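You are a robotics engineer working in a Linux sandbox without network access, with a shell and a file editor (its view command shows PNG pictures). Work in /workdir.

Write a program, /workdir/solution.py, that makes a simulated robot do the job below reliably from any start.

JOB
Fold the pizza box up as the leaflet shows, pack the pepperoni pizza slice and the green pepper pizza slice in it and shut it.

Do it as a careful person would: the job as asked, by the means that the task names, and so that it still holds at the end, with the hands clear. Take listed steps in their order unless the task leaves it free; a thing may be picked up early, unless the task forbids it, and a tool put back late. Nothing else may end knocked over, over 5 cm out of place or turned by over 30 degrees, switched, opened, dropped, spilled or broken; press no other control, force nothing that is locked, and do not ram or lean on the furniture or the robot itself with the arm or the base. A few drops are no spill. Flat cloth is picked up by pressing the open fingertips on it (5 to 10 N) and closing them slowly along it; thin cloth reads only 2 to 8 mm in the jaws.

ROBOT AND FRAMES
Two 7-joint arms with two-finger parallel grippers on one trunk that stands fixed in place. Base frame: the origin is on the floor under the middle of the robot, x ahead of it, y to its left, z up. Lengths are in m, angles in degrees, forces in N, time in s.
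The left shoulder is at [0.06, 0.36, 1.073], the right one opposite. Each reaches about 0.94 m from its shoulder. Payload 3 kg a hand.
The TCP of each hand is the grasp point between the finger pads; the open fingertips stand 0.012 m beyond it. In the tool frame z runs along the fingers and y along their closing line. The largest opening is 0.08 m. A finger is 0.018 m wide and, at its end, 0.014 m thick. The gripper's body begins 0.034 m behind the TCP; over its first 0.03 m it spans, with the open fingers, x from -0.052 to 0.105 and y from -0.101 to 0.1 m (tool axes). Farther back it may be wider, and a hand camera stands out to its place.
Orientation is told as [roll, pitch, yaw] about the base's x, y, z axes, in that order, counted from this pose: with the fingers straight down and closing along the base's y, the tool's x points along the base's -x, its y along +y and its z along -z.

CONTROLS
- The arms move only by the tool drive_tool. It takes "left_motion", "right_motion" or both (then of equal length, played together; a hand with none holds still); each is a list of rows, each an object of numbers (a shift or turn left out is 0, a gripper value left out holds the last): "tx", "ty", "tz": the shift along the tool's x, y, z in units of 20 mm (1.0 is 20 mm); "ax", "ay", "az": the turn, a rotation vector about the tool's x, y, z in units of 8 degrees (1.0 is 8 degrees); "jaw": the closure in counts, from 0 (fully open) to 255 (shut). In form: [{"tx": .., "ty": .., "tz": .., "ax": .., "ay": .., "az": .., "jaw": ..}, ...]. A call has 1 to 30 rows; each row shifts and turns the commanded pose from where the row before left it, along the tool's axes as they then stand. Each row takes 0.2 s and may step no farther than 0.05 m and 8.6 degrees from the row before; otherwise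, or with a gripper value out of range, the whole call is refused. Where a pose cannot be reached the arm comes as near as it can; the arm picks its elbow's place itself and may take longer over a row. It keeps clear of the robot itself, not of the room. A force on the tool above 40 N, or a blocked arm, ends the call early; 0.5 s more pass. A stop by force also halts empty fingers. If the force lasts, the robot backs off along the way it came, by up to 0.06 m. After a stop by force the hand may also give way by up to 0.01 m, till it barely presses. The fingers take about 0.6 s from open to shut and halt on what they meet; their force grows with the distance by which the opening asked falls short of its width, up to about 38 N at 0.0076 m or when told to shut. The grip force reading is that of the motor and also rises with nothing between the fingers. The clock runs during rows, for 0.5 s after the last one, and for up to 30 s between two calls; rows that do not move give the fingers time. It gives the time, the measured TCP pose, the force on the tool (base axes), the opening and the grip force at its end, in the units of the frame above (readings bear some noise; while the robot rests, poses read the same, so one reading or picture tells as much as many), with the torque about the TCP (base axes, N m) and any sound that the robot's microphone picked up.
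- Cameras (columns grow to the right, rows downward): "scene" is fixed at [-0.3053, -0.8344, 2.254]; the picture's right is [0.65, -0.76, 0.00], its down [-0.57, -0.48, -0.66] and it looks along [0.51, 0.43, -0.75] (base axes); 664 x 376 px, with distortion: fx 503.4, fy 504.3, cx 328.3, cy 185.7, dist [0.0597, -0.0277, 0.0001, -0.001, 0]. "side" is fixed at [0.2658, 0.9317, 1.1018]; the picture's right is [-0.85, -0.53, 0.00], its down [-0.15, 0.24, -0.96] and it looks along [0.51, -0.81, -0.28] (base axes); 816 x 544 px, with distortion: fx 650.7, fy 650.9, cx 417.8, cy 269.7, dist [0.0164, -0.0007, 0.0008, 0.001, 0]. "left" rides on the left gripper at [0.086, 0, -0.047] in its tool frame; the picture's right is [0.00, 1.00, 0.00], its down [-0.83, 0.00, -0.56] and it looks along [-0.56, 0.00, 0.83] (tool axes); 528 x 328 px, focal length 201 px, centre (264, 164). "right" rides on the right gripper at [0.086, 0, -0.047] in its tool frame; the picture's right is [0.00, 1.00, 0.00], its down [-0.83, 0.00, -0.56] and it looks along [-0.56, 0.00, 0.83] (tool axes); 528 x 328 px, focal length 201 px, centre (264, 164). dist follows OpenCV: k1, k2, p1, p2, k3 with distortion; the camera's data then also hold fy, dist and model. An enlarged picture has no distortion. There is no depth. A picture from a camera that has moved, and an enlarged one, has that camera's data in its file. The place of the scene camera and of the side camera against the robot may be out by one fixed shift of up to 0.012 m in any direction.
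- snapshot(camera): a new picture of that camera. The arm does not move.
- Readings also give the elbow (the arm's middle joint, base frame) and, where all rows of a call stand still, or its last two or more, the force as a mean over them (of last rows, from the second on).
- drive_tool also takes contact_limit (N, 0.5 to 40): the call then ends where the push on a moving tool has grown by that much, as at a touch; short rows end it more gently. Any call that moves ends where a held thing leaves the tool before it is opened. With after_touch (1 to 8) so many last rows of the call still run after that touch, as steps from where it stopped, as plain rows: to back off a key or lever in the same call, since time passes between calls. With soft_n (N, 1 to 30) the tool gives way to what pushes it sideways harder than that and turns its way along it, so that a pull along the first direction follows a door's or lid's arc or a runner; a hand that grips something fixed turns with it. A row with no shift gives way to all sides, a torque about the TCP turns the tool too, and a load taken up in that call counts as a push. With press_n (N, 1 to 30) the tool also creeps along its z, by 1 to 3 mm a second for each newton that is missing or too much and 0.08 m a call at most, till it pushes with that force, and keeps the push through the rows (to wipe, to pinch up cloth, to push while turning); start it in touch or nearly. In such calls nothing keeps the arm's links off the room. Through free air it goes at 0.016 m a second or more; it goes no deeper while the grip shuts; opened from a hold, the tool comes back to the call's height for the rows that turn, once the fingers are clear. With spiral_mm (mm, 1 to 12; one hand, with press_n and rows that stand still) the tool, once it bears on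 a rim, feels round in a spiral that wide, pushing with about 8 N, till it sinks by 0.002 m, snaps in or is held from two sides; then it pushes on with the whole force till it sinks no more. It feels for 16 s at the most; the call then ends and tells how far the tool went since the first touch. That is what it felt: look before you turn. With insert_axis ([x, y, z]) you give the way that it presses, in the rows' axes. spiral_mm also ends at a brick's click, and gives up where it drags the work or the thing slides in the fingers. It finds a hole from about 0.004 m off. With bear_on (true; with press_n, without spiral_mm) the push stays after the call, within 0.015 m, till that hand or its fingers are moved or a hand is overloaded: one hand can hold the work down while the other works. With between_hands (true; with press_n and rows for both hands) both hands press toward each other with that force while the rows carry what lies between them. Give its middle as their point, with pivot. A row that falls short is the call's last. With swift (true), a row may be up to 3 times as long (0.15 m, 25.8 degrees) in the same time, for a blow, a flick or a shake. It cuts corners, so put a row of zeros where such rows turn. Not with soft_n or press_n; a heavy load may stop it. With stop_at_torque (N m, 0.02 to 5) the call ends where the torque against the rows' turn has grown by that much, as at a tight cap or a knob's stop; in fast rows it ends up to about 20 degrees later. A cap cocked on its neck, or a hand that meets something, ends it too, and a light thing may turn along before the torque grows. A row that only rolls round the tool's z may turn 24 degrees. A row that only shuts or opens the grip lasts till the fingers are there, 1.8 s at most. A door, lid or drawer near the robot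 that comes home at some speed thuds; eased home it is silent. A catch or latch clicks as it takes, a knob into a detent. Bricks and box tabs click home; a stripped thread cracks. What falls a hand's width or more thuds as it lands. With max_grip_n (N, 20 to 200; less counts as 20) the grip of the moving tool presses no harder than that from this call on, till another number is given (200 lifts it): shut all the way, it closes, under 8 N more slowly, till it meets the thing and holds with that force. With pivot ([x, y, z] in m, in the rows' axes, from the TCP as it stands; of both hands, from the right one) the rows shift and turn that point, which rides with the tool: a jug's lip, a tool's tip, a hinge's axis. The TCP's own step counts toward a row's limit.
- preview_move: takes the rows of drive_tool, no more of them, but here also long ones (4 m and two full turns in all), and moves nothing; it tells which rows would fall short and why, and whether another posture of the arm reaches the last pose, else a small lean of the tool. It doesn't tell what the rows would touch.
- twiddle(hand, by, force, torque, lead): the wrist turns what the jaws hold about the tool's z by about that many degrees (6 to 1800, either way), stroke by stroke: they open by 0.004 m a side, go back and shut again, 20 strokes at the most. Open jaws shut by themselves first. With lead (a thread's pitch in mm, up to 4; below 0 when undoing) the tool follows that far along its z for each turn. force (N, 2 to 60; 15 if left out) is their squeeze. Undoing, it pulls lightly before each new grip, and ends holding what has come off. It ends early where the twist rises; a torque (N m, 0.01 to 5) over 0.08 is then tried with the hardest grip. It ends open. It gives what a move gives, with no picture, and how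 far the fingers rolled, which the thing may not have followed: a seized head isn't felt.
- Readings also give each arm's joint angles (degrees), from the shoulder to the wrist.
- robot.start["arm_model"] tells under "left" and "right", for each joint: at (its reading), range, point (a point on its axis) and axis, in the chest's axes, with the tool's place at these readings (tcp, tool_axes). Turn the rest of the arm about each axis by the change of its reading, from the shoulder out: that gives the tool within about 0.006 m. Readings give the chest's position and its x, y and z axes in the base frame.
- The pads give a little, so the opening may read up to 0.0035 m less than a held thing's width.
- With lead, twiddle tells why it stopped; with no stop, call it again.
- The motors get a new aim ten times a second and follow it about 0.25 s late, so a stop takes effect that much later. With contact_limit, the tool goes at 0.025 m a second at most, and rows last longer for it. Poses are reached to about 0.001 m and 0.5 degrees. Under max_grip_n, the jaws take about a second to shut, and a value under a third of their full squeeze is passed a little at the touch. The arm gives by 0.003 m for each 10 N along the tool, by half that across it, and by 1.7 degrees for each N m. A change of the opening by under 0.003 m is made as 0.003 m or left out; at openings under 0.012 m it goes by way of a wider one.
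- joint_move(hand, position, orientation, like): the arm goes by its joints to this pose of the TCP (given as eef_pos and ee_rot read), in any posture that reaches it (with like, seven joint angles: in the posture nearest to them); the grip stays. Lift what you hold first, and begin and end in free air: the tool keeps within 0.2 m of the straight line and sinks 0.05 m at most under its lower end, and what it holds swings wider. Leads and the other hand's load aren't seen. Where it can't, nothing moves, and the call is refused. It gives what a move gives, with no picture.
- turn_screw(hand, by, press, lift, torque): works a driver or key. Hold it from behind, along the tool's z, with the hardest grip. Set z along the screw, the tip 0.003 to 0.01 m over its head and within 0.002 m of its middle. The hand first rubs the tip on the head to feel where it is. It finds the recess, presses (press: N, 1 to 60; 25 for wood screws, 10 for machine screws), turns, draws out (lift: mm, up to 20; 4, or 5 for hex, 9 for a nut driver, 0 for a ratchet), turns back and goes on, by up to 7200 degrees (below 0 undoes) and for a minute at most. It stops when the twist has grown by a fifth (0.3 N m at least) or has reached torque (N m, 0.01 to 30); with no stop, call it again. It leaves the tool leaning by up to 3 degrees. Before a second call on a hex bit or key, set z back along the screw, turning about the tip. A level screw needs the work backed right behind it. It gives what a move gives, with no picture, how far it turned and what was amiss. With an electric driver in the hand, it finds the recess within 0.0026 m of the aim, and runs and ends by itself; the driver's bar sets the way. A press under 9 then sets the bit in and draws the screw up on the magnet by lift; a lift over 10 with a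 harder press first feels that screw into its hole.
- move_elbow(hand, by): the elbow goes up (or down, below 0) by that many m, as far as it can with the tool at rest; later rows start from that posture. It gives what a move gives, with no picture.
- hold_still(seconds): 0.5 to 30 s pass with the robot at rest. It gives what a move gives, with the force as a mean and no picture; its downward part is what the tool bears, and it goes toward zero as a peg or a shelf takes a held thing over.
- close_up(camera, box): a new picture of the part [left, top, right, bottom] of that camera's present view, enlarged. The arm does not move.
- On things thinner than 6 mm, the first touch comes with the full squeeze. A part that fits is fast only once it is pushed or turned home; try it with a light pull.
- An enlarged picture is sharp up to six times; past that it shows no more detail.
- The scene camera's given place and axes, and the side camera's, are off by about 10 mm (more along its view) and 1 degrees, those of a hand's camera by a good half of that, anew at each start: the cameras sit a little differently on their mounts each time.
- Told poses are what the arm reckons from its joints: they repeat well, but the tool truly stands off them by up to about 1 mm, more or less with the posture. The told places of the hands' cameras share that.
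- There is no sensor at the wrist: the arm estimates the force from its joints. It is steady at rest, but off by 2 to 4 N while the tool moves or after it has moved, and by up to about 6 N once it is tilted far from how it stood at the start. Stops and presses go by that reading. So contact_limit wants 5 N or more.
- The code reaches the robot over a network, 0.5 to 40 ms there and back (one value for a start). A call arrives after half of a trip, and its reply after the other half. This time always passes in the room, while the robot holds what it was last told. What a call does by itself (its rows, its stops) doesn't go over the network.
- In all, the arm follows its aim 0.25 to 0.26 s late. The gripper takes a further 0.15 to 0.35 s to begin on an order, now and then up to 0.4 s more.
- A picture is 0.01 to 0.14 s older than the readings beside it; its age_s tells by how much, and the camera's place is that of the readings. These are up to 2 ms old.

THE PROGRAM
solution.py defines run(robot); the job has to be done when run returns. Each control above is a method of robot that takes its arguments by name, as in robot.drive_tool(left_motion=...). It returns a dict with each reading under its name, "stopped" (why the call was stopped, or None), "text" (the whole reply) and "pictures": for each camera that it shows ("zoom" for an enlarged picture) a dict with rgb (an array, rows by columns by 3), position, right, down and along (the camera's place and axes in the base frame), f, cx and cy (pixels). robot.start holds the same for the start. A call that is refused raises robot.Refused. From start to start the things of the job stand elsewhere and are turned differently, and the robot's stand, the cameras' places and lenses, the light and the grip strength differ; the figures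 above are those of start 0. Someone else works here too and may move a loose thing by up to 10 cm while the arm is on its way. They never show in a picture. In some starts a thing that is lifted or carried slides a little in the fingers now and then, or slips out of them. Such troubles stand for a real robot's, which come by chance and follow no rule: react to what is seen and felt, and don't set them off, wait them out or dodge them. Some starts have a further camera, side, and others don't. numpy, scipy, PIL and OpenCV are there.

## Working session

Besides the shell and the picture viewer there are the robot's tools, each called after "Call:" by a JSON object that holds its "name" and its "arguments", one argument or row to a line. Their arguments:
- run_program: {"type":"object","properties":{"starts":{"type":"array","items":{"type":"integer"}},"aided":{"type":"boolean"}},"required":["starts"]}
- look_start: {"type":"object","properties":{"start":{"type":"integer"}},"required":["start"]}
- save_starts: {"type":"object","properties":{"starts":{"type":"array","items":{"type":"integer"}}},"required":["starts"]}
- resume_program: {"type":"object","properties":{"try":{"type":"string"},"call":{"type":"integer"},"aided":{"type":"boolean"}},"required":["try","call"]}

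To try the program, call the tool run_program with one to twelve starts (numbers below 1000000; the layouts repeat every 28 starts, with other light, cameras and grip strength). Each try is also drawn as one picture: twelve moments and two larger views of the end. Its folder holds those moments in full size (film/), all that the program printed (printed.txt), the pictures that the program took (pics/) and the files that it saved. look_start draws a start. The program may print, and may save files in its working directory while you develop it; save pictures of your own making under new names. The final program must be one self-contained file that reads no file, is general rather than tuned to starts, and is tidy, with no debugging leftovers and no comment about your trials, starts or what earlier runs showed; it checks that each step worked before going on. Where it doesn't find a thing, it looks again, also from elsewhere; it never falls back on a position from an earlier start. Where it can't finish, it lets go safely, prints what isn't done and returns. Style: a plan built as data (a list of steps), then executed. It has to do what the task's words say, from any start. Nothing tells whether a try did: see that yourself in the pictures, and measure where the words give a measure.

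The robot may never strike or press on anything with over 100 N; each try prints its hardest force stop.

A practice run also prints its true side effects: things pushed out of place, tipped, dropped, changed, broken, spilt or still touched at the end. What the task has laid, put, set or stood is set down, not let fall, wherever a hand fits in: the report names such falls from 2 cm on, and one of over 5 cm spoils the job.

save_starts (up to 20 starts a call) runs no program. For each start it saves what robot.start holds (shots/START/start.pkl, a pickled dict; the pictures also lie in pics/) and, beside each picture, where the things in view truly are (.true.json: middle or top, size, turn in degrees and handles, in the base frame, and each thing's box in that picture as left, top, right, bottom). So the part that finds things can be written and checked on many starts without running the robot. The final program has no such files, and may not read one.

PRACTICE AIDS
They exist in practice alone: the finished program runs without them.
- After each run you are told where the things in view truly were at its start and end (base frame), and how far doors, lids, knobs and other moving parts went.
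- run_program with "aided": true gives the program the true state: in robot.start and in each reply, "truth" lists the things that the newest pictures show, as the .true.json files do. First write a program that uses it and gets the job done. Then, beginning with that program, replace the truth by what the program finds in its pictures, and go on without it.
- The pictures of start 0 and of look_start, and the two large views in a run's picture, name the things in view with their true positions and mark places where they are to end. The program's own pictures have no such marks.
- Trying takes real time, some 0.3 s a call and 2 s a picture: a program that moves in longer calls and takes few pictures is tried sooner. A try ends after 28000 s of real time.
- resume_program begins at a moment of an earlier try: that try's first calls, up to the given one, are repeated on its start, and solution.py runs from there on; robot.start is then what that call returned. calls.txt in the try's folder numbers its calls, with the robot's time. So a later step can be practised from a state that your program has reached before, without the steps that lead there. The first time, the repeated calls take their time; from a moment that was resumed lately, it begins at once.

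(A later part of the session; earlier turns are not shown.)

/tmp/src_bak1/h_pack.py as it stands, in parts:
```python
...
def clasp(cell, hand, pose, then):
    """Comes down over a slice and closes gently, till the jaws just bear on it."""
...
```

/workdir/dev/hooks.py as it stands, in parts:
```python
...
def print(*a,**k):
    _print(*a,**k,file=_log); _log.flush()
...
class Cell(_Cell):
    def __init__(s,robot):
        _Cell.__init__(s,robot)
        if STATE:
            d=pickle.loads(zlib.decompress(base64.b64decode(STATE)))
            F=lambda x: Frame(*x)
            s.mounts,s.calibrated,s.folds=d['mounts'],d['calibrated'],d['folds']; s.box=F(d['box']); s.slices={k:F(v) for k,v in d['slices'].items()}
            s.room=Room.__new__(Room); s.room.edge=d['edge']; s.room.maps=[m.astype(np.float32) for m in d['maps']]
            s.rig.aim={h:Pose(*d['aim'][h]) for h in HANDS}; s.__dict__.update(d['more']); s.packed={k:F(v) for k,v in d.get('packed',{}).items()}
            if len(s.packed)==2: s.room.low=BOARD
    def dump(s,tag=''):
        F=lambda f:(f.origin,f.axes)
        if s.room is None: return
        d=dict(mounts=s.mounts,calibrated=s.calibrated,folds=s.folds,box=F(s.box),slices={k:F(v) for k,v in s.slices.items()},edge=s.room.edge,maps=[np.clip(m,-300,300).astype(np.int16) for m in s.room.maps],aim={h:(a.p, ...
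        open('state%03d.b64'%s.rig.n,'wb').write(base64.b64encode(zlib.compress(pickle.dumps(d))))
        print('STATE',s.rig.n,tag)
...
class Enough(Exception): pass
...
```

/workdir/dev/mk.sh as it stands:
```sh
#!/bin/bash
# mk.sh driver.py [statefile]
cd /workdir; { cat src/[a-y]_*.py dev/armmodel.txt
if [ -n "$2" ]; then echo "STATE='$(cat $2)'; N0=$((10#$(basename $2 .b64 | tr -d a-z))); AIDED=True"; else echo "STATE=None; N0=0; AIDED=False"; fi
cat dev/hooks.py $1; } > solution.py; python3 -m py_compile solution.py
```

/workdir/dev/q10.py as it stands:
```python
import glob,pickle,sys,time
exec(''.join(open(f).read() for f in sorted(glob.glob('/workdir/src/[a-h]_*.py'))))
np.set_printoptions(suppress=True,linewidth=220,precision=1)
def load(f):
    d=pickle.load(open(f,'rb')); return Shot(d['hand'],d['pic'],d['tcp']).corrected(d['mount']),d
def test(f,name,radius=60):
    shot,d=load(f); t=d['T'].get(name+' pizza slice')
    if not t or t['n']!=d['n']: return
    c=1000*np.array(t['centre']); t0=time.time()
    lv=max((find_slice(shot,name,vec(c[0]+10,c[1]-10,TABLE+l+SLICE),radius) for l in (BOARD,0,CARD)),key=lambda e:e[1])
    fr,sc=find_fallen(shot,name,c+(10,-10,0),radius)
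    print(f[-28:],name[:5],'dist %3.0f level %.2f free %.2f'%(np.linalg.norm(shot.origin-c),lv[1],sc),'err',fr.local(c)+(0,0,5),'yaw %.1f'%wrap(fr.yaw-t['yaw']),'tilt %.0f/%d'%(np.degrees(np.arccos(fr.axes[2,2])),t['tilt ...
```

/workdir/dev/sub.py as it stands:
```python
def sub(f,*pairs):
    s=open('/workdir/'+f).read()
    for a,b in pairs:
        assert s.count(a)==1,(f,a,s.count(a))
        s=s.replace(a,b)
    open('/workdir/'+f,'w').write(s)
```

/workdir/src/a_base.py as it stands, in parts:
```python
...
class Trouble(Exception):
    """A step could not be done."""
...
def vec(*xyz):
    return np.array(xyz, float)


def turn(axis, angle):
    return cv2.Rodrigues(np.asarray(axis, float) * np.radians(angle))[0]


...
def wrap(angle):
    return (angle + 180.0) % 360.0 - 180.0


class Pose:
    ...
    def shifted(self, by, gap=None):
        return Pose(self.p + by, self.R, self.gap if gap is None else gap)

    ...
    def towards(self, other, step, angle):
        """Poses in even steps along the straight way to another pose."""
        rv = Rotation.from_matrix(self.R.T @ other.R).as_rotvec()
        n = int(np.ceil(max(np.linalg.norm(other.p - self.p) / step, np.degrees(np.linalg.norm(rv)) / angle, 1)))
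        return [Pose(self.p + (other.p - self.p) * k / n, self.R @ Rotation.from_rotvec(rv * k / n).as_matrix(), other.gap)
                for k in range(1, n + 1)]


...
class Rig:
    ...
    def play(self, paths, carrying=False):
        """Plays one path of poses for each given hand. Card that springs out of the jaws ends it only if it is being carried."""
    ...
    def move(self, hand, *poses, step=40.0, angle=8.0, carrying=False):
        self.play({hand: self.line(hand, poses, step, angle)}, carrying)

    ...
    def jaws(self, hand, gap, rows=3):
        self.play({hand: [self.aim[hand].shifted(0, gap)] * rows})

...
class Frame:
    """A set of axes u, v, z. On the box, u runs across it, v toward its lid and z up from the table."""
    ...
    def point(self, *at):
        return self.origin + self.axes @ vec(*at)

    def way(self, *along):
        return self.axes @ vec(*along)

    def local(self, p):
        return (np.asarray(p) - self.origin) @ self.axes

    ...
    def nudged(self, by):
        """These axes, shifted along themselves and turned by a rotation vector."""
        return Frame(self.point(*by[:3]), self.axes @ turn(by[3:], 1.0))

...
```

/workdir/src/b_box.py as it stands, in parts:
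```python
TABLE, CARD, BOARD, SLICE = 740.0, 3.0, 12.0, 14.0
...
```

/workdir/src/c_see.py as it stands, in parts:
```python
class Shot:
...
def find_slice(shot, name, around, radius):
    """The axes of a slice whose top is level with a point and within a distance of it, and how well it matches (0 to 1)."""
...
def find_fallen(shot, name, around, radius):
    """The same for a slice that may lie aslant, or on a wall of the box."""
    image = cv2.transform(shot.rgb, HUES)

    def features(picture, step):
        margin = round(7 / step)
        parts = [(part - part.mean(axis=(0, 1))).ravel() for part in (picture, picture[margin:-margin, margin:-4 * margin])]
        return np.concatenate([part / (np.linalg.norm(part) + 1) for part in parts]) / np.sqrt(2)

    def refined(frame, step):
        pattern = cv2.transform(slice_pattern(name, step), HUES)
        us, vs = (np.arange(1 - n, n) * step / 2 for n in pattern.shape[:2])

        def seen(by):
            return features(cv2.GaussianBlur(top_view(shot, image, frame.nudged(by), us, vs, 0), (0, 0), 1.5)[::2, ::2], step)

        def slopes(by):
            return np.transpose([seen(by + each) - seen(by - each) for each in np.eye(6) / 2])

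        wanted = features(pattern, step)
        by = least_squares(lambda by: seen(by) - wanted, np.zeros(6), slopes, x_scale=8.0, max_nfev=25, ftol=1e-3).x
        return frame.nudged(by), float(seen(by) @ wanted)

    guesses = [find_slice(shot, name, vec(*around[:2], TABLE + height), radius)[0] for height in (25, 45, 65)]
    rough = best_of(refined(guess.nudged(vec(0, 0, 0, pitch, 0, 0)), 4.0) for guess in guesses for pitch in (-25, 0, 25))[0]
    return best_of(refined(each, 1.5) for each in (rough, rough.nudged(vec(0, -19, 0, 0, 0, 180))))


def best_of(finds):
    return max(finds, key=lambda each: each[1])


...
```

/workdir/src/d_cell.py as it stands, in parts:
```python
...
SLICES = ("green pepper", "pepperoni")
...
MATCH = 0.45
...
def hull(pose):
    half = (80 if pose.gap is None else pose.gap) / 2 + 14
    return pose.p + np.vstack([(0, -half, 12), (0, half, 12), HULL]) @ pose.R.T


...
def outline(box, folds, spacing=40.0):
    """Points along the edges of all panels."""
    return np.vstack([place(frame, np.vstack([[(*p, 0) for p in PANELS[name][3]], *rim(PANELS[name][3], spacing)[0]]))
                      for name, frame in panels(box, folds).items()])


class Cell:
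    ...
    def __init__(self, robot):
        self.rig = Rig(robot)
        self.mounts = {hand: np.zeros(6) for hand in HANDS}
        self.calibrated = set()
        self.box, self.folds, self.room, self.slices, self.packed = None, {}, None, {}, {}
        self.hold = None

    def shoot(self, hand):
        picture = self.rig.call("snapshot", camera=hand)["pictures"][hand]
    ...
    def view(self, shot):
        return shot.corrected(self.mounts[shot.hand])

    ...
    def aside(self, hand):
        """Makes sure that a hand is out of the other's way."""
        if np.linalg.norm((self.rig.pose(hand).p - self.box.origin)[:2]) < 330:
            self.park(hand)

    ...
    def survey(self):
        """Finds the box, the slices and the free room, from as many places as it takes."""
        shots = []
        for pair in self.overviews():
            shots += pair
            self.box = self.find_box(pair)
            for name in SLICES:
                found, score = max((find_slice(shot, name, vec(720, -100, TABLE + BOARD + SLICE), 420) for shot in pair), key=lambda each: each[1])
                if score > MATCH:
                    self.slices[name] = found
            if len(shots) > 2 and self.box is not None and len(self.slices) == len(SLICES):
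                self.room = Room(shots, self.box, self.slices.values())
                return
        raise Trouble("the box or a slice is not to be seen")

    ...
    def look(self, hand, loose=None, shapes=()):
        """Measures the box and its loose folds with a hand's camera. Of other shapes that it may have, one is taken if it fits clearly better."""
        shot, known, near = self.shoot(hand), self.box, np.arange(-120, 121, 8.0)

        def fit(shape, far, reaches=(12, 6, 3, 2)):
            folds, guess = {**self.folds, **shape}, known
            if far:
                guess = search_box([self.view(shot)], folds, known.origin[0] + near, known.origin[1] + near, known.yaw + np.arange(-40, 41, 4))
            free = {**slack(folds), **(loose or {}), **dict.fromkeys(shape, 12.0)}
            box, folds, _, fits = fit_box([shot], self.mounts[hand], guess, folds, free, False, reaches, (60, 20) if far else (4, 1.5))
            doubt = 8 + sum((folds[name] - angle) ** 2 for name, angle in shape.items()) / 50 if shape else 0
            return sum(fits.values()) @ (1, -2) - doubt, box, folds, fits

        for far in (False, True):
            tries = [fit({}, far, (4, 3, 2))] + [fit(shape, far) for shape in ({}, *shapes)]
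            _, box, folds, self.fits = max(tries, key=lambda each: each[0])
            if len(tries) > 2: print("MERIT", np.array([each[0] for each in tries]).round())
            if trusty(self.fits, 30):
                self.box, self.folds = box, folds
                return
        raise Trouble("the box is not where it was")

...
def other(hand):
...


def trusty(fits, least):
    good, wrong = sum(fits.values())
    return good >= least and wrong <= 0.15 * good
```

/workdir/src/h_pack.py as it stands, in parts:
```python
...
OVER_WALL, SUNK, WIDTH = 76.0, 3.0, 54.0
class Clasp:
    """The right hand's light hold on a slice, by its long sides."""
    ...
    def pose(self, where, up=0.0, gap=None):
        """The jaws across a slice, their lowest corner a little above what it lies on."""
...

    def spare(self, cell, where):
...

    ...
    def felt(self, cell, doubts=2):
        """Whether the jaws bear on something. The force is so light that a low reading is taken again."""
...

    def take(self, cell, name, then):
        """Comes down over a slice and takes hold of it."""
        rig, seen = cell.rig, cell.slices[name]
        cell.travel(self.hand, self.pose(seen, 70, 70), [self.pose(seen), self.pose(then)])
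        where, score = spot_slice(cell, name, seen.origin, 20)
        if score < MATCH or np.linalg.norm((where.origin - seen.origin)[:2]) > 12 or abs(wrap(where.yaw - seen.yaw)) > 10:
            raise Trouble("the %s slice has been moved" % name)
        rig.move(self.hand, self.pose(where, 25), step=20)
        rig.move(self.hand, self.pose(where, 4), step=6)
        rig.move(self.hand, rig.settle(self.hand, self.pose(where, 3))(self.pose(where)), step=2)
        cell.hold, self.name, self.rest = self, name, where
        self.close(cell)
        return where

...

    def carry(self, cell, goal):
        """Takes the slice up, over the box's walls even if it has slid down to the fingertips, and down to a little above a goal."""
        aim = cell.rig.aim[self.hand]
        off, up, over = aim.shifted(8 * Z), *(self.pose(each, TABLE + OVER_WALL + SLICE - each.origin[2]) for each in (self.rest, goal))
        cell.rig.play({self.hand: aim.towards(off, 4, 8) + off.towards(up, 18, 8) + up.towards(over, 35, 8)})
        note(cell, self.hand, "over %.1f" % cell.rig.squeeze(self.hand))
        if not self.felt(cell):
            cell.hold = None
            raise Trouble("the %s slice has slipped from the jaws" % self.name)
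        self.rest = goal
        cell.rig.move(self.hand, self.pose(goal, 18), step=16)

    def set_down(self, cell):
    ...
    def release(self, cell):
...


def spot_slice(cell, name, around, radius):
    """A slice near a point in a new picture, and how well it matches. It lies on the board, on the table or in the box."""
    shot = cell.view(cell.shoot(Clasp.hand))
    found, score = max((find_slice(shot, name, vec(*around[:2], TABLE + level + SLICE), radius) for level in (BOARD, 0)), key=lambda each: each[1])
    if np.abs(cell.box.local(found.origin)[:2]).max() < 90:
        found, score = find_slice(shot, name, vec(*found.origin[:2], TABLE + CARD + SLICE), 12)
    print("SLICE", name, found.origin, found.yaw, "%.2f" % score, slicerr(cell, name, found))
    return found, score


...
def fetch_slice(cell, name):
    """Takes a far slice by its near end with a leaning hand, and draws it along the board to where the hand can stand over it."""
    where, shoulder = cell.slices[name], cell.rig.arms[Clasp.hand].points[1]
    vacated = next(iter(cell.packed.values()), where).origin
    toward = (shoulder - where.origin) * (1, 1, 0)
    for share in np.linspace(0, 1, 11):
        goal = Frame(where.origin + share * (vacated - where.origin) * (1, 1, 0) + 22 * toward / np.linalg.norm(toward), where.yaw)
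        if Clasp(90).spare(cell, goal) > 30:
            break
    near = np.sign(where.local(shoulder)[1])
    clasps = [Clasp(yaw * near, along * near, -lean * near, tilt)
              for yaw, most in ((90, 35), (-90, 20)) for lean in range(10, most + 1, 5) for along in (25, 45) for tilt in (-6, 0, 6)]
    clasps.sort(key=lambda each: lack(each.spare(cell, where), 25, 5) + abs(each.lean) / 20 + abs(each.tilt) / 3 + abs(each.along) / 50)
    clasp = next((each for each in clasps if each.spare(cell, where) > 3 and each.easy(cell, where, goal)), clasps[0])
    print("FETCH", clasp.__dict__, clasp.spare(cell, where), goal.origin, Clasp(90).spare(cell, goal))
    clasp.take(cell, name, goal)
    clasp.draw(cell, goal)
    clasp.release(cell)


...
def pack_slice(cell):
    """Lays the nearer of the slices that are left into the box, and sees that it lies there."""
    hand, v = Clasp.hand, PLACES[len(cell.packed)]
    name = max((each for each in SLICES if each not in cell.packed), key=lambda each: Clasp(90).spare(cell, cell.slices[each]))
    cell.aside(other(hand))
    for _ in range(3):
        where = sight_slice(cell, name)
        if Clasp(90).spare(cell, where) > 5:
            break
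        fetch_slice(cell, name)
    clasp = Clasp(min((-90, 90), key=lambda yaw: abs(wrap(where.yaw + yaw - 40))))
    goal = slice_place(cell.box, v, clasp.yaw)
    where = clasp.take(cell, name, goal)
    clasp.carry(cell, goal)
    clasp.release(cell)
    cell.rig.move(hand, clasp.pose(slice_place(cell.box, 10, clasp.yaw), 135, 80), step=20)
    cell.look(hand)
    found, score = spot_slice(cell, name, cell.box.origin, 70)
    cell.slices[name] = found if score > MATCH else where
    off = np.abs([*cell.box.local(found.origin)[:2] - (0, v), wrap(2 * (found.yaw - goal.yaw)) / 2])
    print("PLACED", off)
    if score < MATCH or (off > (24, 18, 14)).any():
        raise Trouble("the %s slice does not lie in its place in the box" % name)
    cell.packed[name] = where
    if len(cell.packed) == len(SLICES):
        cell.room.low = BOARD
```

```bash
cd /workdir; python3 - <<'EOF'
exec(open('/workdir/dev/sub.py').read())
sub('src/c_see.py',('''    return best_of(refined(each, 1.5) for each in (rough, rough.nudged(vec(0, -19, 0, 0, 0, 180))))
''','''    toppings, score = best_of(refined(each, 1.5) for each in (rough, rough.nudged(vec(0, -19, 0, 0, 0, 180))))
    return Frame(toppings.point(0, 0, -3), toppings.axes), score
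'''))
sub('src/d_cell.py',('''max((find_slice(shot, name, vec(720, -100, TABLE + BOARD + SLICE), 420) for shot in pair), key=lambda each: each[1])''','''best_of(find_slice(shot, name, vec(720, -100, TABLE + BOARD + SLICE), 420) for shot in pair)'''))
sub('src/h_pack.py',('''    def carry(self, cell, goal):
        """Takes the slice up, over the box's walls even if it has slid down to the fingertips, and down to a little above a goal."""
''','''    def carry(self, cell, goal):
        """Takes the slice to over a goal, clear of the walls even if it has slid down to the fingertips. Tells whether it is still held."""
'''),('''        if not self.felt(cell):
            cell.hold = None
            raise Trouble("the %s slice has slipped from the jaws" % self.name)
        self.rest = goal
        cell.rig.move(self.hand, self.pose(goal, 18), step=16)
''','''        self.rest, aloft = goal, vec(*goal.origin[:2], TABLE + OVER_WALL + SLICE - 2)
        return self.felt(cell) or find_slice(cell.view(cell.shoot(self.hand)), self.name, aloft, 10)[1] > 0.35
'''),('''def spot_slice(cell, name, around, radius):
    """A slice near a point in a new picture, and how well it matches. It lies on the board, on the table or in the box."""
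    shot = cell.view(cell.shoot(Clasp.hand))
    found, score = max((find_slice(shot, name, vec(*around[:2], TABLE + level + SLICE), radius) for level in (BOARD, 0)), key=lambda each: each[1])
    if np.abs(cell.box.local(found.origin)[:2]).max() < 90:
        found, score = find_slice(shot, name, vec(*found.origin[:2], TABLE + CARD + SLICE), 12)
''','''def square_clasp(where):
    """The clasp over a slice's middle that suits the wrist."""
    return Clasp(min((-90, 90), key=lambda yaw: abs(wrap(where.yaw + yaw - 40))))


def levelled(cell, where):
    """The axes of a slanting slice, turned toward level as far as the hand needs to reach it with its body over the box's walls."""
    normal = where.axes[:, 2]
    slant = np.cross(normal, Z) * np.degrees(np.arccos(normal[2])) / (np.hypot(*normal[:2]) + 1e-9)
    for share in np.linspace(0, 1, 11):
        frame = Frame(where.origin, turn(slant, share) @ where.axes)
        if square_clasp(frame).spare(cell, frame) > 10 and hull(square_clasp(frame).pose(frame))[2:, 2].min() > TABLE + 52:
            break
    return frame


def spot_slice(cell, name, around, radius):
    """A slice near a point in a new picture, and how well it matches. It counts as lying flat unless it matches clearly better as fallen."""
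    shot = cell.view(cell.shoot(Clasp.hand))
    found, score = best_of(find_slice(shot, name, vec(*around[:2], TABLE + level + SLICE), radius) for level in (BOARD, 0))
    if np.abs(cell.box.local(found.origin)[:2]).max() < 90:
        found, score = find_slice(shot, name, vec(*found.origin[:2], TABLE + CARD + SLICE), 12)
    fallen, match = find_fallen(shot, name, around, radius)
    print("FALLEN", "%.2f %.2f" % (score, match), cell.box.local(fallen.origin), np.degrees(np.arcsin(fallen.axes[2, :2])))
    if match - 0.1 > max(score, MATCH):
        found, score = levelled(cell, fallen), match
'''),('''    clasp = Clasp(min((-90, 90), key=lambda yaw: abs(wrap(where.yaw + yaw - 40))))
    goal''','''    clasp = square_clasp(where)
    goal'''),('''    clasp.carry(cell, goal)
    clasp.release(cell)
''','''    if not clasp.carry(cell, goal):
        print("The %s slice slipped from the jaws." % name)
        cell.hold = None
        return
    cell.rig.move(hand, clasp.pose(goal, 18), step=16)
    clasp.release(cell)
'''),('''    off = np.abs([*cell.box.local(found.origin)[:2] - (0, v), wrap(2 * (found.yaw - goal.yaw)) / 2])
''','''    off = np.abs([*cell.box.local(found.origin) - (0, v, CARD + SLICE), wrap(2 * (found.yaw - goal.yaw)) / 2])
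'''),('(off > (24, 18, 14))','(off > (24, 18, 8, 14))'))
EOF
python3 - <<'EOF'
exec(open('/workdir/dev/q10.py').read())
import re
gain=[]
for run in sorted(glob.glob('/workdir/runs/112_*')):
    n0=int(re.search(r'STATE (\d+) pack one',open(run+'/log.txt').read()).group(1)); n1=int(re.search(r'STATE (\d+) swing',open(run+'/log.txt').read()).group(1))
    for f in sorted(glob.glob(run+'/shot*.pkl')):
        n=int(f[-7:-4])
        if not n0<n<=n1: continue
        shot,d=load(f)
        for name in SLICES:
            t=d['T'].get(name+' pizza slice')
            if not t or t['n']!=d['n']: continue
            c=1000*np.array(t['centre'])
            if np.linalg.norm((c-d['tcp'])[:2])>80: continue
            lv=find_slice(shot,name,c+(3,-3,5),30); fr,sc=find_fallen(shot,name,c+(3,-3,5),30)
            print('%s %.2f %+.2f z%+.0f t%.0f'%(name[0],lv[1],sc-lv[1],fr.origin[2]-c[2]-5,np.degrees(np.arccos(fr.axes[2,2]))),end=' | ')
    print()
EOF
```

```text
p 0.85 +0.05 z+1 t1 | p 0.82 +0.05 z+0 t1 | p 0.83 +0.04 z-1 t1 | p 0.84 +0.04 z-0 t1 | g 0.68 +0.04 z+0 t1 | g 0.65 +0.07 z-1 t2 | g 0.69 +0.04 z-0 t1 | g 0.66 +0.05 z-1 t1 | g 0.69 +0.04 z-3 t1 | p 0.83 +0.04 z+0 t1 | g 0.70 +0.03 z-2 t1 | p 0.84 +0.04 z-0 t1 | 
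g 0.64 +0.09 z+2 t1 | g 0.64 +0.10 z+1 t0 | g 0.69 +0.05 z-0 t1 | g 0.69 +0.05 z-1 t0 | p 0.82 +0.07 z+2 t1 | p 0.76 +0.11 z+4 t2 | g 0.69 +0.06 z-0 t0 | p 0.83 +0.05 z+1 t2 | g 0.70 +0.05 z-0 t0 | p 0.83 +0.05 z+0 t1 | 
g 0.68 +0.07 z-0 t1 | g 0.66 +0.08 z-1 t0 | g 0.71 +0.04 z-3 t1 | g 0.70 +0.05 z-1 t1 | p 0.78 +0.07 z+3 t1 | p 0.73 +0.07 z+1 t1 | p 0.80 +0.06 z+2 t1 | p 0.75 +0.10 z+2 t1 | g 0.69 +0.05 z-2 t0 | p 0.82 +0.05 z+0 t1 | g 0.70 +0.05 z-1 t0 | p 0.83 +0.05 z-0 t1 | 
g 0.69 +0.04 z-1 t2 | g 0.67 +0.07 z-0 t0 | g 0.69 +0.03 z-2 t0 | g 0.69 +0.03 z-2 t0 | p 0.77 +0.07 z+2 t1 | p 0.84 +0.04 z+1 t1 | p 0.79 +0.08 z+2 t1 | g 0.70 +0.02 z-2 t1 | p 0.85 +0.03 z-1 t2 | g 0.68 +0.03 z-2 t0 | p 0.85 +0.03 z-1 t1 | 
g 0.68 +0.04 z-1 t1 | g 0.63 +0.05 z+0 t2 | g 0.68 +0.03 z-2 t1 | g 0.67 +0.04 z-1 t1 | p 0.85 +0.05 z+1 t2 | p 0.81 +0.05 z+1 t2 | g 0.69 +0.03 z-2 t1 | p 0.83 +0.03 z-2 t1 | g 0.68 +0.03 z-1 t1 | p 0.83 +0.03 z-2 t0 | 
g 0.69 +0.05 z-0 t1 | g 0.66 +0.07 z-1 t1 | g 0.69 +0.04 z-3 t0 | g 0.68 +0.04 z-3 t1 | p 0.81 +0.07 z+3 t2 | p 0.75 +0.08 z+2 t1 | g 0.69 +0.03 z-3 t0 | p 0.82 +0.05 z-1 t2 | g 0.69 +0.04 z-2 t0 | p 0.81 +0.05 z-1 t1 | 
p 0.82 +0.05 z+0 t1 | p 0.77 +0.07 z+2 t2 | p 0.81 +0.05 z-0 t1 | p 0.82 +0.05 z-1 t1 | g 0.69 +0.04 z-1 t1 | g 0.63 +0.06 z+0 t1 | g 0.69 +0.03 z-4 t1 | p 0.82 +0.05 z-0 t1 | g 0.70 +0.03 z-3 t1 | p 0.81 +0.05 z+0 t2 | 
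g 0.69 +0.04 z+0 t1 | g 0.65 +0.04 z-1 t1 | g 0.68 +0.03 z-2 t1 | g 0.67 +0.04 z-1 t1 | p 0.84 +0.05 z+1 t2 | p 0.81 +0.05 z+1 t1 | g 0.68 +0.04 z-2 t1 | p 0.85 +0.03 z-3 t1 | g 0.68 +0.04 z-2 t1 | p 0.85 +0.03 z-2 t1 | 
```

```bash
cd /workdir; python3 - <<'EOF'
exec(open('/workdir/dev/sub.py').read())
sub('src/h_pack.py',('''    if match - 0.1 > max(score, MATCH):''','''    if match - 0.08 > max(score, MATCH) and fallen.origin[2] > found.origin[2] + 7:'''),
('It counts as lying flat unless it matches clearly better as fallen.','It counts as lying flat unless it matches clearly better higher up.'))
EOF
cat > dev/x99.py <<'EOF'
DROPS=[(-70,45,10),(-115,0,0),(-95,-80,-30),None,(-85,-20,20),(0,20,10),(-20,-85,0),None]
_begin=begin
def begin(cell,step):
    global VERBOSE
    VERBOSE='pack' in step.words
    _begin(cell,step)
    if 'swing' in step.words: raise Enough()
_carry=Clasp.carry
def carry(s,cell,goal):
    d=DROPS.pop(0) if DROPS else None
    if d: goal=Frame(cell.box.point(d[0],d[1],CARD+SLICE),goal.yaw+d[2])
    r=_carry(s,cell,goal); rig=cell.rig
    aloft=vec(*goal.origin[:2], TABLE + OVER_WALL + SLICE - 2)
    print('HELD',r,'%.2f'%find_slice(cell.view(cell.shoot('right')), s.name, aloft, 10)[1],rig.T[s.name+' pizza slice'])
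    if d:
        rig.jaws('right',62,4); rig.jaws('right',53.3,4)
        print('DROP',d,s.felt(cell),'%.2f'%find_slice(cell.view(cell.shoot('right')), s.name, aloft, 10)[1],rig.T[s.name+' pizza slice'])
        return False
    return r
Clasp.carry=carry
EOF
dev/mk.sh dev/x99.py runs/104_start1018/state420.b64
```

```text
(no output)
```

Call:
{"name": "resume_program", "arguments": {
  "try": "104_start1018",
  "call": 420,
  "aided": true
}}

```text
start 1018: the program ran to its end; ended at 1288 s after 210 calls; force stops 1, the hardest at 45 N; side effects: pepperoni slice was dropped, not set down; pepperoni pizza slice was let fall 8 cm into its place; picture: runs/116_start1018/film.png
truly, at the start (base frame, m): pizza box middle [0.714, 0.094, 0.741], turned 1.0 degrees; pepperoni pizza slice middle [0.701, -0.192, 0.761], turned -93.0 degrees; pizza box inside top [0.714, 0.095, 0.743], turned 1.0 degrees; green pepper pizza slice middle [0.86, -0.208, 0.761], turned -98.0 degrees; pizza box left back ear middle [0.597, 0.213, 0.741], turned to 0.0 degrees (shut 90.0, open 0.0); pizza box left side middle [0.598, 0.093, 0.741], turned to 0.0 degrees (shut 90.0, open 0.0); pizza box back wall middle [0.713, 0.215, 0.741], turned to -0.0 degrees (shut 90.0, open 0.0); pizza box left lid wing middle [0.606, 0.332, 0.741], turned to 0.0 degrees (shut 90.0, open 0.0); pizza box lid middle [0.712, 0.33, 0.741], turned to 0.0 degrees (shut 90.0, open 0.0); pizza box left front ear middle [0.599, -0.03, 0.741], turned to -0.0 degrees (shut 90.0, open 0.0); pizza box front wall middle [0.715, -0.027, 0.741], turned to -0.0 degrees (shut 90.0, open 0.0); pizza box right back ear middle [0.828, 0.215, 0.741], turned to 0.0 degrees (shut 90.0, open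 0.0); pizza box right side middle [0.829, 0.095, 0.741], turned to 0.0 degrees (shut 90.0, open 0.0); pizza box wall top middle [0.715, -0.054, 0.741], turned to -0.0 degrees (shut 90.0, open 0.0); pizza box inner wall middle [0.715, -0.081, 0.741], turned to 0.0 degrees (shut 90.0, open 0.0); serving board middle [0.78, -0.2, 0.746], turned -96.0 degrees
truly, at the end (base frame, m): pizza box middle [0.621, 0.096, 0.741], turned 88.0 degrees; pepperoni pizza slice middle [0.737, -0.047, 0.749], turned -43.0 degrees; pizza box inside top [0.62, 0.096, 0.743], turned 88.0 degrees; green pepper pizza slice middle [0.86, -0.208, 0.761], turned -98.0 degrees; pizza box right lid wing middle [0.413, 0.201, 0.827], turned to 57.4 degrees (shut 90.0, open 0.0)
truly, parts that move: pizza box left back ear turns from 90 (shut) to 0 (open) degrees: 0 at the start, 0 to 87.6 on the way, 87.6 at the end; pizza box left side turns from 90 (shut) to 0 (open) degrees: 0 at the start, 0 to 91.6 on the way, 91.6 at the end; pizza box back wall turns from 90 (shut) to 0 (open) degrees: -0 at the start, -0 to 35 on the way, 31.4 at the end; pizza box left lid wing turns from 90 (shut) to 0 (open) degrees: 0 at the start, 0 to 57.5 on the way, 57.4 at the end; pizza box lid turns from 90 (shut) to 0 (open) degrees: 0 at the start, -2.1 to 0 on the way, -2.1 at the end; pizza box left front ear turns from 90 (shut) to 0 (open) degrees: -0 at the start, -0 to 89.6 on the way, 89.6 at the end; pizza box front wall turns from 90 (shut) to 0 (open) degrees: -0 at the start, -0 to 89.6 on the way, 89.5 at the end; pizza box right back ear turns from 90 (shut) to 0 (open) degrees: 0 at the start, 0 to 85.4 on the way, 84.8 at the end
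```

```bash
cd /workdir; d=$(ls -d runs/* | tail -1); sed "s/'name.*'centre'/c/; s/'size.*'yaw/yaw/; s/ r \[.*\] w / w /" $d/log.txt | cut -c1-160
```

```text
STATE 420 pack one slice
FALLEN 0.85 0.89 [-277.5  -89.    26.7] [ 0.3 -0.9]
SLICE pepperoni [ 701.  -190.6  766. ] -93.00000000000001 0.85 err [-1.4 -0.1  5.   0. ]
FALLEN 0.81 0.87 [-278.   -89.2   25.9] [ 0.5 -0.8]
SLICE pepperoni [ 700.9 -191.6  766. ] -93.00000000000001 0.81 err [-0.4 -0.1  5.   0. ]
  437 clasp 0.7 0.5 w 53.2 0 
  438 over 1.9 w 53.7 2 
HELD True 0.55 {c: [0.58, 0.024, 0.824], yaw': 6.0, 'tilt': 0, 'foot_top_z': [0.815, 0.834], 'n': 439}
DROP (-70, 45, 10) False 0.19 {c: [0.579, 0.037, 0.783], yaw': 2.0, 'tilt': 28, 'foot_top_z': [0.743, 0.823], 'n': 444}
The pepperoni slice slipped from the jaws.
STATE 444 pack one slice
FALLEN 0.33 0.38 [-304.3  -70.3   69.7] [51.5 -4.1]
SLICE pepperoni [ 734.7 -217.1  754. ] -100.50000000000003 0.33 err [ 146.7 -259.4  -29.  -102.5]
FALLEN 0.38 0.41 [-303.5 -102.8   62.1] [ 38.6 -24.1]
SLICE pepperoni [ 729.6 -217.1  754. ] -99.00000000000003 0.38 err [ 141.6 -259.2  -29.  -101. ]
FALLEN 0.36 0.44 [-82.2  36.7  53.6] [24.2 10.4]
SLICE pepperoni [567.2  68.8 757. ] 9.0 0.36 err [-10.7  32.2 -26.    7. ]
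FALLEN 0.61 0.75 [-55.   48.   41.8] [ -6.1 -27. ]
SLICE pepperoni [577.5  40.1 781.8] 2.424080774103322 0.75 err [-1.4  3.2 -1.2  0.4]
FALLEN 0.50 0.81 [-56.1  48.4  49.1] [ -1.8 -28.5]
SLICE pepperoni [577.   39.1 789.1] 1.621490803042524 0.81 err [-2.   2.1  6.1 -0.4]
FALLEN 0.52 0.78 [-54.9  47.8  48.4] [ -2.8 -29.5]
SLICE pepperoni [577.6  40.2 788.4] 1.9603066105864377 0.78 err [-1.3  3.3  5.4 -0. ]
  469 clasp 0.7 0.9 w 51.7 1 
  470 over 1.6 w 51.9 2 
HELD True 0.52 {c: [0.622, -0.023, 0.826], yaw': -4.0, 'tilt': 3, 'foot_top_z': [0.814, 0.839], 'n': 471}
DROP (-115, 0, 0) False 0.27 {c: [0.621, -0.037, 0.781], yaw': -4.0, 'tilt': 30, 'foot_top_z': [0.74, 0.821], 'n': 476}
The pepperoni slice slipped from the jaws.
STATE 476 pack one slice
FALLEN 0.39 0.86 [-131.1    1.7   45.2] [ 0.8 30.9]
SLICE pepperoni [618.5 -38.9 785.2] -3.3889252857132486 0.86 err [-2.4 -2.   4.2  0.6]
FALLEN 0.41 0.88 [-130.6    0.8   44.2] [-0.1 30.6]
SLICE pepperoni [619.4 -38.5 784.2] -3.6524652500043624 0.88 err [-1.5 -1.6  3.2  0.3]
  491 clasp 0.7 1.2 w 53.5 1 
  492 over 2.3 w 53.7 2 
HELD True 0.46 {c: [0.704, -0.009, 0.826], yaw': -34.0, 'tilt': 12, 'foot_top_z': [0.804, 0.848], 'n': 493}
DROP (-95, -80, -30) False 0.20 {c: [0.737, -0.047, 0.749], yaw': -43.0, 'tilt': 0, 'foot_top_z': [0.74, 0.758], 'n': 498}
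The pepperoni slice slipped from the jaws.
STATE 498 pack one slice
FALLEN 0.31 0.84 [-130.2 -116.1   12.3] [-0.7 -0.3]
SLICE pepperoni [691.6 -34.5 766. ] 57.00000000000001 0.31 err [-41.7 -21.9  17.  100. ]
FALLEN 0.86 0.89 [-129.3 -116.8   10.4] [-1.1  0.5]
SLICE pepperoni [736.  -45.1 754. ] -43.49999999999999 0.86 err [-2.   0.8  5.  -0.5]
FALLEN 0.82 0.85 [-130.1 -115.1   13.1] [-1.1 -1. ]
SLICE pepperoni [736.  -45.1 754. ] -43.49999999999999 0.82 err [-2.   0.8  5.  -0.5]
FALLEN 0.78 0.82 [-130.8 -114.6   14.6] [ 1.  -1.7]
SLICE pepperoni [736.  -45.1 754. ] -43.49999999999999 0.78 err [-2.   0.8  5.  -0.5]
STOP 514 drive_tool stopped in row 3 (right hand): the force on the tool passed  [(array([ 3., -1., -1.]), 69.5)]
Could not pack one slice: stopped in row 3 (right hand): the force on the tool passed its limit at 45 N (the readings are from after the stop); the commanded po
STATE 520 pack one slice
LOST 522 left [116  21] bwall=31 Lwing=57 lid=-2 flap=66 Rwing=57
LOST 528 left [120  19] bwall=31 Lwing=57 lid=-2 flap=66 Rwing=57
LOST 534 left [112  22] bwall=31 Lwing=57 lid=-2 flap=66 Rwing=57
LOST 541 left [114  21] bwall=31 Lwing=57 lid=-2 flap=66 Rwing=57
Could not pack one slice: the box is not where it was.
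STATE 547 pack one slice
LOST 549 left [115  22] bwall=31 Lwing=57 lid=-2 flap=66 Rwing=57
LOST 555 left [114  21] bwall=31 Lwing=57 lid=-2 flap=66 Rwing=57
LOST 561 left [117  21] bwall=31 Lwing=57 lid=-2 flap=66 Rwing=57
LOST 568 left [114  22] bwall=31 Lwing=57 lid=-2 flap=66 Rwing=57
Could not pack one slice: the box is not where it was.
STATE 574 pack one slice
LOST 576 left [117  21] bwall=31 Lwing=57 lid=-2 flap=66 Rwing=57
LOST 582 left [131  22] bwall=31 Lwing=57 lid=-2 flap=66 Rwing=57
LOST 588 left [117  22] bwall=31 Lwing=57 lid=-2 flap=66 Rwing=57
LOST 595 left [113  22] bwall=31 Lwing=57 lid=-2 flap=66 Rwing=57
Could not pack one slice: the box is not where it was.
STATE 601 pack one slice
LOST 603 left [116  21] bwall=31 Lwing=57 lid=-2 flap=66 Rwing=57
LOST 609 left [121  23] bwall=31 Lwing=57 lid=-2 flap=66 Rwing=57
LOST 615 left [110  22] bwall=31 Lwing=57 lid=-2 flap=66 Rwing=57
LOST 622 left [110  23] bwall=31 Lwing=57 lid=-2 flap=66 Rwing=57
Could not pack one slice: the box is not where it was.
Not done: pack one slice; pack the other slice; swing the lid over with its wings inside; shut the lid with its flap inside.
TIMES 375 114 {'drive_tool': 75, 'ndrive_tool': 77, 'joint_move': 140, 'njoint_move': 64, 'snapshot': 41, 'nsnapshot': 60, 'hold_still': 7, 'nhold_still': 9}
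```

```bash
cd /workdir; python3 - <<'EOF'
exec(open('/workdir/dev/sub.py').read())
sub('src/h_pack.py',('''        """Takes the slice to over a goal, clear of the walls even if it has slid down to the fingertips. Tells whether it is still held."""
        aim = cell.rig.aim[self.hand]
        off, up, over = aim.shifted(8 * Z), *(self.pose(each, TABLE + OVER_WALL + SLICE - each.origin[2]) for each in (self.rest, goal))
        cell.rig.play({self.hand: aim.towards(off, 4, 8) + off.towards(up, 18, 8) + up.towards(over, 35, 8)})
''','''        """Takes the slice lengthwise over the box's side to above a goal, with room for it to slide down. Tells whether it is still held."""
        aim, outside = cell.rig.aim[self.hand], np.abs(cell.box.local(self.rest.origin)).max() > 150
        off, up, over = aim.shifted(8 * Z), *(self.pose(each, TABLE + OVER_WALL + SLICE - each.origin[2]) for each in (self.rest, goal))
        beside = over.shifted(cell.box.way(outside * max(cell.box.local(up.p)[0], -170), 0, 0))
        cell.astray = True
        cell.rig.play({self.hand: aim.towards(off, 4, 8) + off.towards(up, 18, 8) + up.towards(beside, 35, 8) + beside.towards(over, 35, 8)})
'''),('self.pose(seen, 70, 70)','self.pose(seen, 70, 66)'),('''    cell.packed[name] = where
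''','''    cell.packed[name], cell.astray = home, False
'''),('''    cell.aside(other(hand))
    for _ in range(3):''','''    home = cell.slices[name]
    cell.aside(other(hand))
    for _ in range(3):'''))
sub('src/d_cell.py',('''        self.hold = None

''','''        self.hold, self.astray = None, False

'''),('''            if trusty(self.fits, 30):''','''            if trusty(self.fits, 30) or far and self.astray and trusty(self.fits, 60, 0.4):'''),
('''def trusty(fits, least):
    good, wrong = sum(fits.values())
    return good >= least and wrong <= 0.15 * good''','''def trusty(fits, least, share=0.15):
    good, wrong = sum(fits.values())
    return good >= least and wrong <= share * good'''))
EOF
sed -n '/^def pack_slice/,$p' src/h_pack.py; grep -n "packed" src/*.py | grep -v h_pack
```

```text
def pack_slice(cell):
    """Lays the nearer of the slices that are left into the box, and sees that it lies there."""
    hand, v = Clasp.hand, PLACES[len(cell.packed)]
    name = max((each for each in SLICES if each not in cell.packed), key=lambda each: Clasp(90).spare(cell, cell.slices[each]))
    home = cell.slices[name]
    cell.aside(other(hand))
    for _ in range(3):
        where = sight_slice(cell, name)
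        if Clasp(90).spare(cell, where) > 5:
            break
        fetch_slice(cell, name)
    clasp = square_clasp(where)
    goal = slice_place(cell.box, v, clasp.yaw)
    where = clasp.take(cell, name, goal)
    if not clasp.carry(cell, goal):
        print("The %s slice slipped from the jaws." % name)
        cell.hold = None
        return
    cell.rig.move(hand, clasp.pose(goal, 18), step=16)
    clasp.release(cell)
    cell.rig.move(hand, clasp.pose(slice_place(cell.box, 10, clasp.yaw), 135, 80), step=20)
    cell.look(hand)
    found, score = spot_slice(cell, name, cell.box.origin, 70)
    cell.slices[name] = found if score > MATCH else where
    off = np.abs([*cell.box.local(found.origin) - (0, v, CARD + SLICE), wrap(2 * (found.yaw - goal.yaw)) / 2])
    print("PLACED", off)
    if score < MATCH or (off > (24, 18, 8, 14)).any():
        raise Trouble("the %s slice does not lie in its place in the box" % name)
    cell.packed[name], cell.astray = home, False
    if len(cell.packed) == len(SLICES):
        cell.room.low = BOARD
src/d_cell.py:40:        self.box, self.folds, self.room, self.slices, self.packed = None, {}, None, {}, {}
src/i_plan.py:49:    Step("pack one slice", pack_slice, lambda cell: len(cell.packed) > 0, pack_strokes, FACING),
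src/i_plan.py:50:    Step("pack the other slice", pack_slice, lambda cell: len(cell.packed) > 1, pack_strokes, FACING),
src/i_plan.py:113:    print("Not done: %s." % "; ".join(step.words for step in left) if left else "The box is folded, packed and shut.")
```

```bash
cd /workdir; python3 - <<'EOF'
exec(open('/workdir/dev/sub.py').read())
sub('src/h_pack.py',('''        cell.astray = True
''',''),('''    home = cell.slices[name]
''',''),('''    name = max((each for each in SLICES if each not in cell.packed), key=''','''    name = cell.astray or max((each for each in SLICES if each not in cell.packed), key='''),
('''    where = clasp.take(cell, name, goal)
    if not clasp''','''    where = clasp.take(cell, name, goal)
    cell.astray, cell.vacated = name, cell.vacated or where
    if not clasp'''),('''    cell.packed[name], cell.astray = home, False
''','''    cell.packed, cell.astray = cell.packed + [name], None
'''),('''    vacated = next(iter(cell.packed.values()), where).origin
''','''    vacated = (cell.vacated or where).origin
'''))
sub('src/d_cell.py',('''        self.box, self.folds, self.room, self.slices, self.packed = None, {}, None, {}, {}
        self.hold, self.astray = None, False
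''','''        self.box, self.folds, self.room, self.hold = None, {}, None, None
        # Where each slice was last seen, those in the box, the one that is on its way there, and the place that the first one left free.
        self.slices, self.packed, self.astray, self.vacated = {}, [], None, None
'''),('''            if trusty(self.fits, 30) or far and self.astray and trusty(self.fits, 60, 0.4):''','''            if trusty(self.fits, 30) or far and self.astray and trusty(self.fits, 60, 0.4):  # A fallen slice spoils part of the outline.'''))
sub('dev/hooks.py',("s.packed={k:F(v) for k,v in d.get('packed',{}).items()}","s.packed=list(d.get('packed',{})); s.vacated=next((F(v) for v in d.get('packed',{}).values()),None)"),
("packed={k:F(v) for k,v in s.packed.items()}","packed={k:F(s.vacated) for k in s.packed}"))
s=open('dev/x99.py').read()
s=s.replace(s.split('\n')[0],"DROPS=[(-175,45,0),(-140,45,0),(-30,45,0),None,(-100,-31,0),(-60,-31,0),(0,-31,0),None]")
open('dev/x99.py','w').write(s)
EOF
dev/mk.sh dev/x99.py runs/104_start1018/state420.b64
```

```text
(no output)
```

Call:
{"name": "resume_program", "arguments": {
  "try": "104_start1018",
  "call": 420,
  "aided": true
}}

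```text
start 1018: the program ran to its end; ended at 1288 s after 249 calls; force stops 0; side effects: green pepper pizza slice was let fall 4 cm into its place; picture: runs/117_start1018/film.png
truly, at the start (base frame, m): pizza box middle [0.714, 0.094, 0.741], turned 1.0 degrees; pepperoni pizza slice middle [0.701, -0.192, 0.761], turned -93.0 degrees; pizza box inside top [0.714, 0.095, 0.743], turned 1.0 degrees; green pepper pizza slice middle [0.86, -0.208, 0.761], turned -98.0 degrees; pizza box left back ear middle [0.597, 0.213, 0.741], turned to 0.0 degrees (shut 90.0, open 0.0); pizza box left side middle [0.598, 0.093, 0.741], turned to 0.0 degrees (shut 90.0, open 0.0); pizza box back wall middle [0.713, 0.215, 0.741], turned to -0.0 degrees (shut 90.0, open 0.0); pizza box left lid wing middle [0.606, 0.332, 0.741], turned to 0.0 degrees (shut 90.0, open 0.0); pizza box lid middle [0.712, 0.33, 0.741], turned to 0.0 degrees (shut 90.0, open 0.0); pizza box left front ear middle [0.599, -0.03, 0.741], turned to -0.0 degrees (shut 90.0, open 0.0); pizza box front wall middle [0.715, -0.027, 0.741], turned to -0.0 degrees (shut 90.0, open 0.0); pizza box right back ear middle [0.828, 0.215, 0.741], turned to 0.0 degrees (shut 90.0, open 0.0); pizza box right side middle [0.829, 0.095, 0.741], turned to 0.0 degrees (shut 90.0, open 0.0); pizza box wall top middle [0.715, -0.054, 0.741], turned to -0.0 degrees (shut 90.0, open 0.0); pizza box inner wall middle [0.715, -0.081, 0.741], turned to 0.0 degrees (shut 90.0, open 0.0); serving board middle [0.78, -0.2, 0.746], turned -96.0 degrees
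truly, at the end (base frame, m): pizza box middle [0.629, 0.092, 0.741], turned 86.0 degrees; pepperoni pizza slice middle [0.585, 0.097, 0.752], turned -3.0 degrees; pizza box inside top [0.627, 0.092, 0.743], turned 86.0 degrees; green pepper pizza slice middle [0.654, 0.037, 0.781], turned -4.0 degrees; pizza box right lid wing middle [0.429, 0.203, 0.834], turned to 57.4 degrees (shut 90.0, open 0.0); pizza box lid flap middle [0.343, 0.112, 0.889], turned to 65.5 degrees (shut 90.0, open 0.0)
truly, parts that move: pizza box left back ear turns from 90 (shut) to 0 (open) degrees: 0 at the start, 0 to 85.1 on the way, 84.9 at the end; pizza box left side turns from 90 (shut) to 0 (open) degrees: 0 at the start, 0 to 89.7 on the way, 89.6 at the end; pizza box back wall turns from 90 (shut) to 0 (open) degrees: -0 at the start, -0 to 35 on the way, 34.9 at the end; pizza box left lid wing turns from 90 (shut) to 0 (open) degrees: 0 at the start, 0 to 57.5 on the way, 57.5 at the end; pizza box lid turns from 90 (shut) to 0 (open) degrees: 0 at the start, -1.6 to 0 on the way, -1.6 at the end; pizza box left front ear turns from 90 (shut) to 0 (open) degrees: -0 at the start, -0 to 89.6 on the way, 89.6 at the end; pizza box front wall turns from 90 (shut) to 0 (open) degrees: -0 at the start, -0 to 89.5 on the way, 89.5 at the end; pizza box right back ear turns from 90 (shut) to 0 (open) degrees: 0 at the start, 0 to 85.4 on the way, 85.4 at the end
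```

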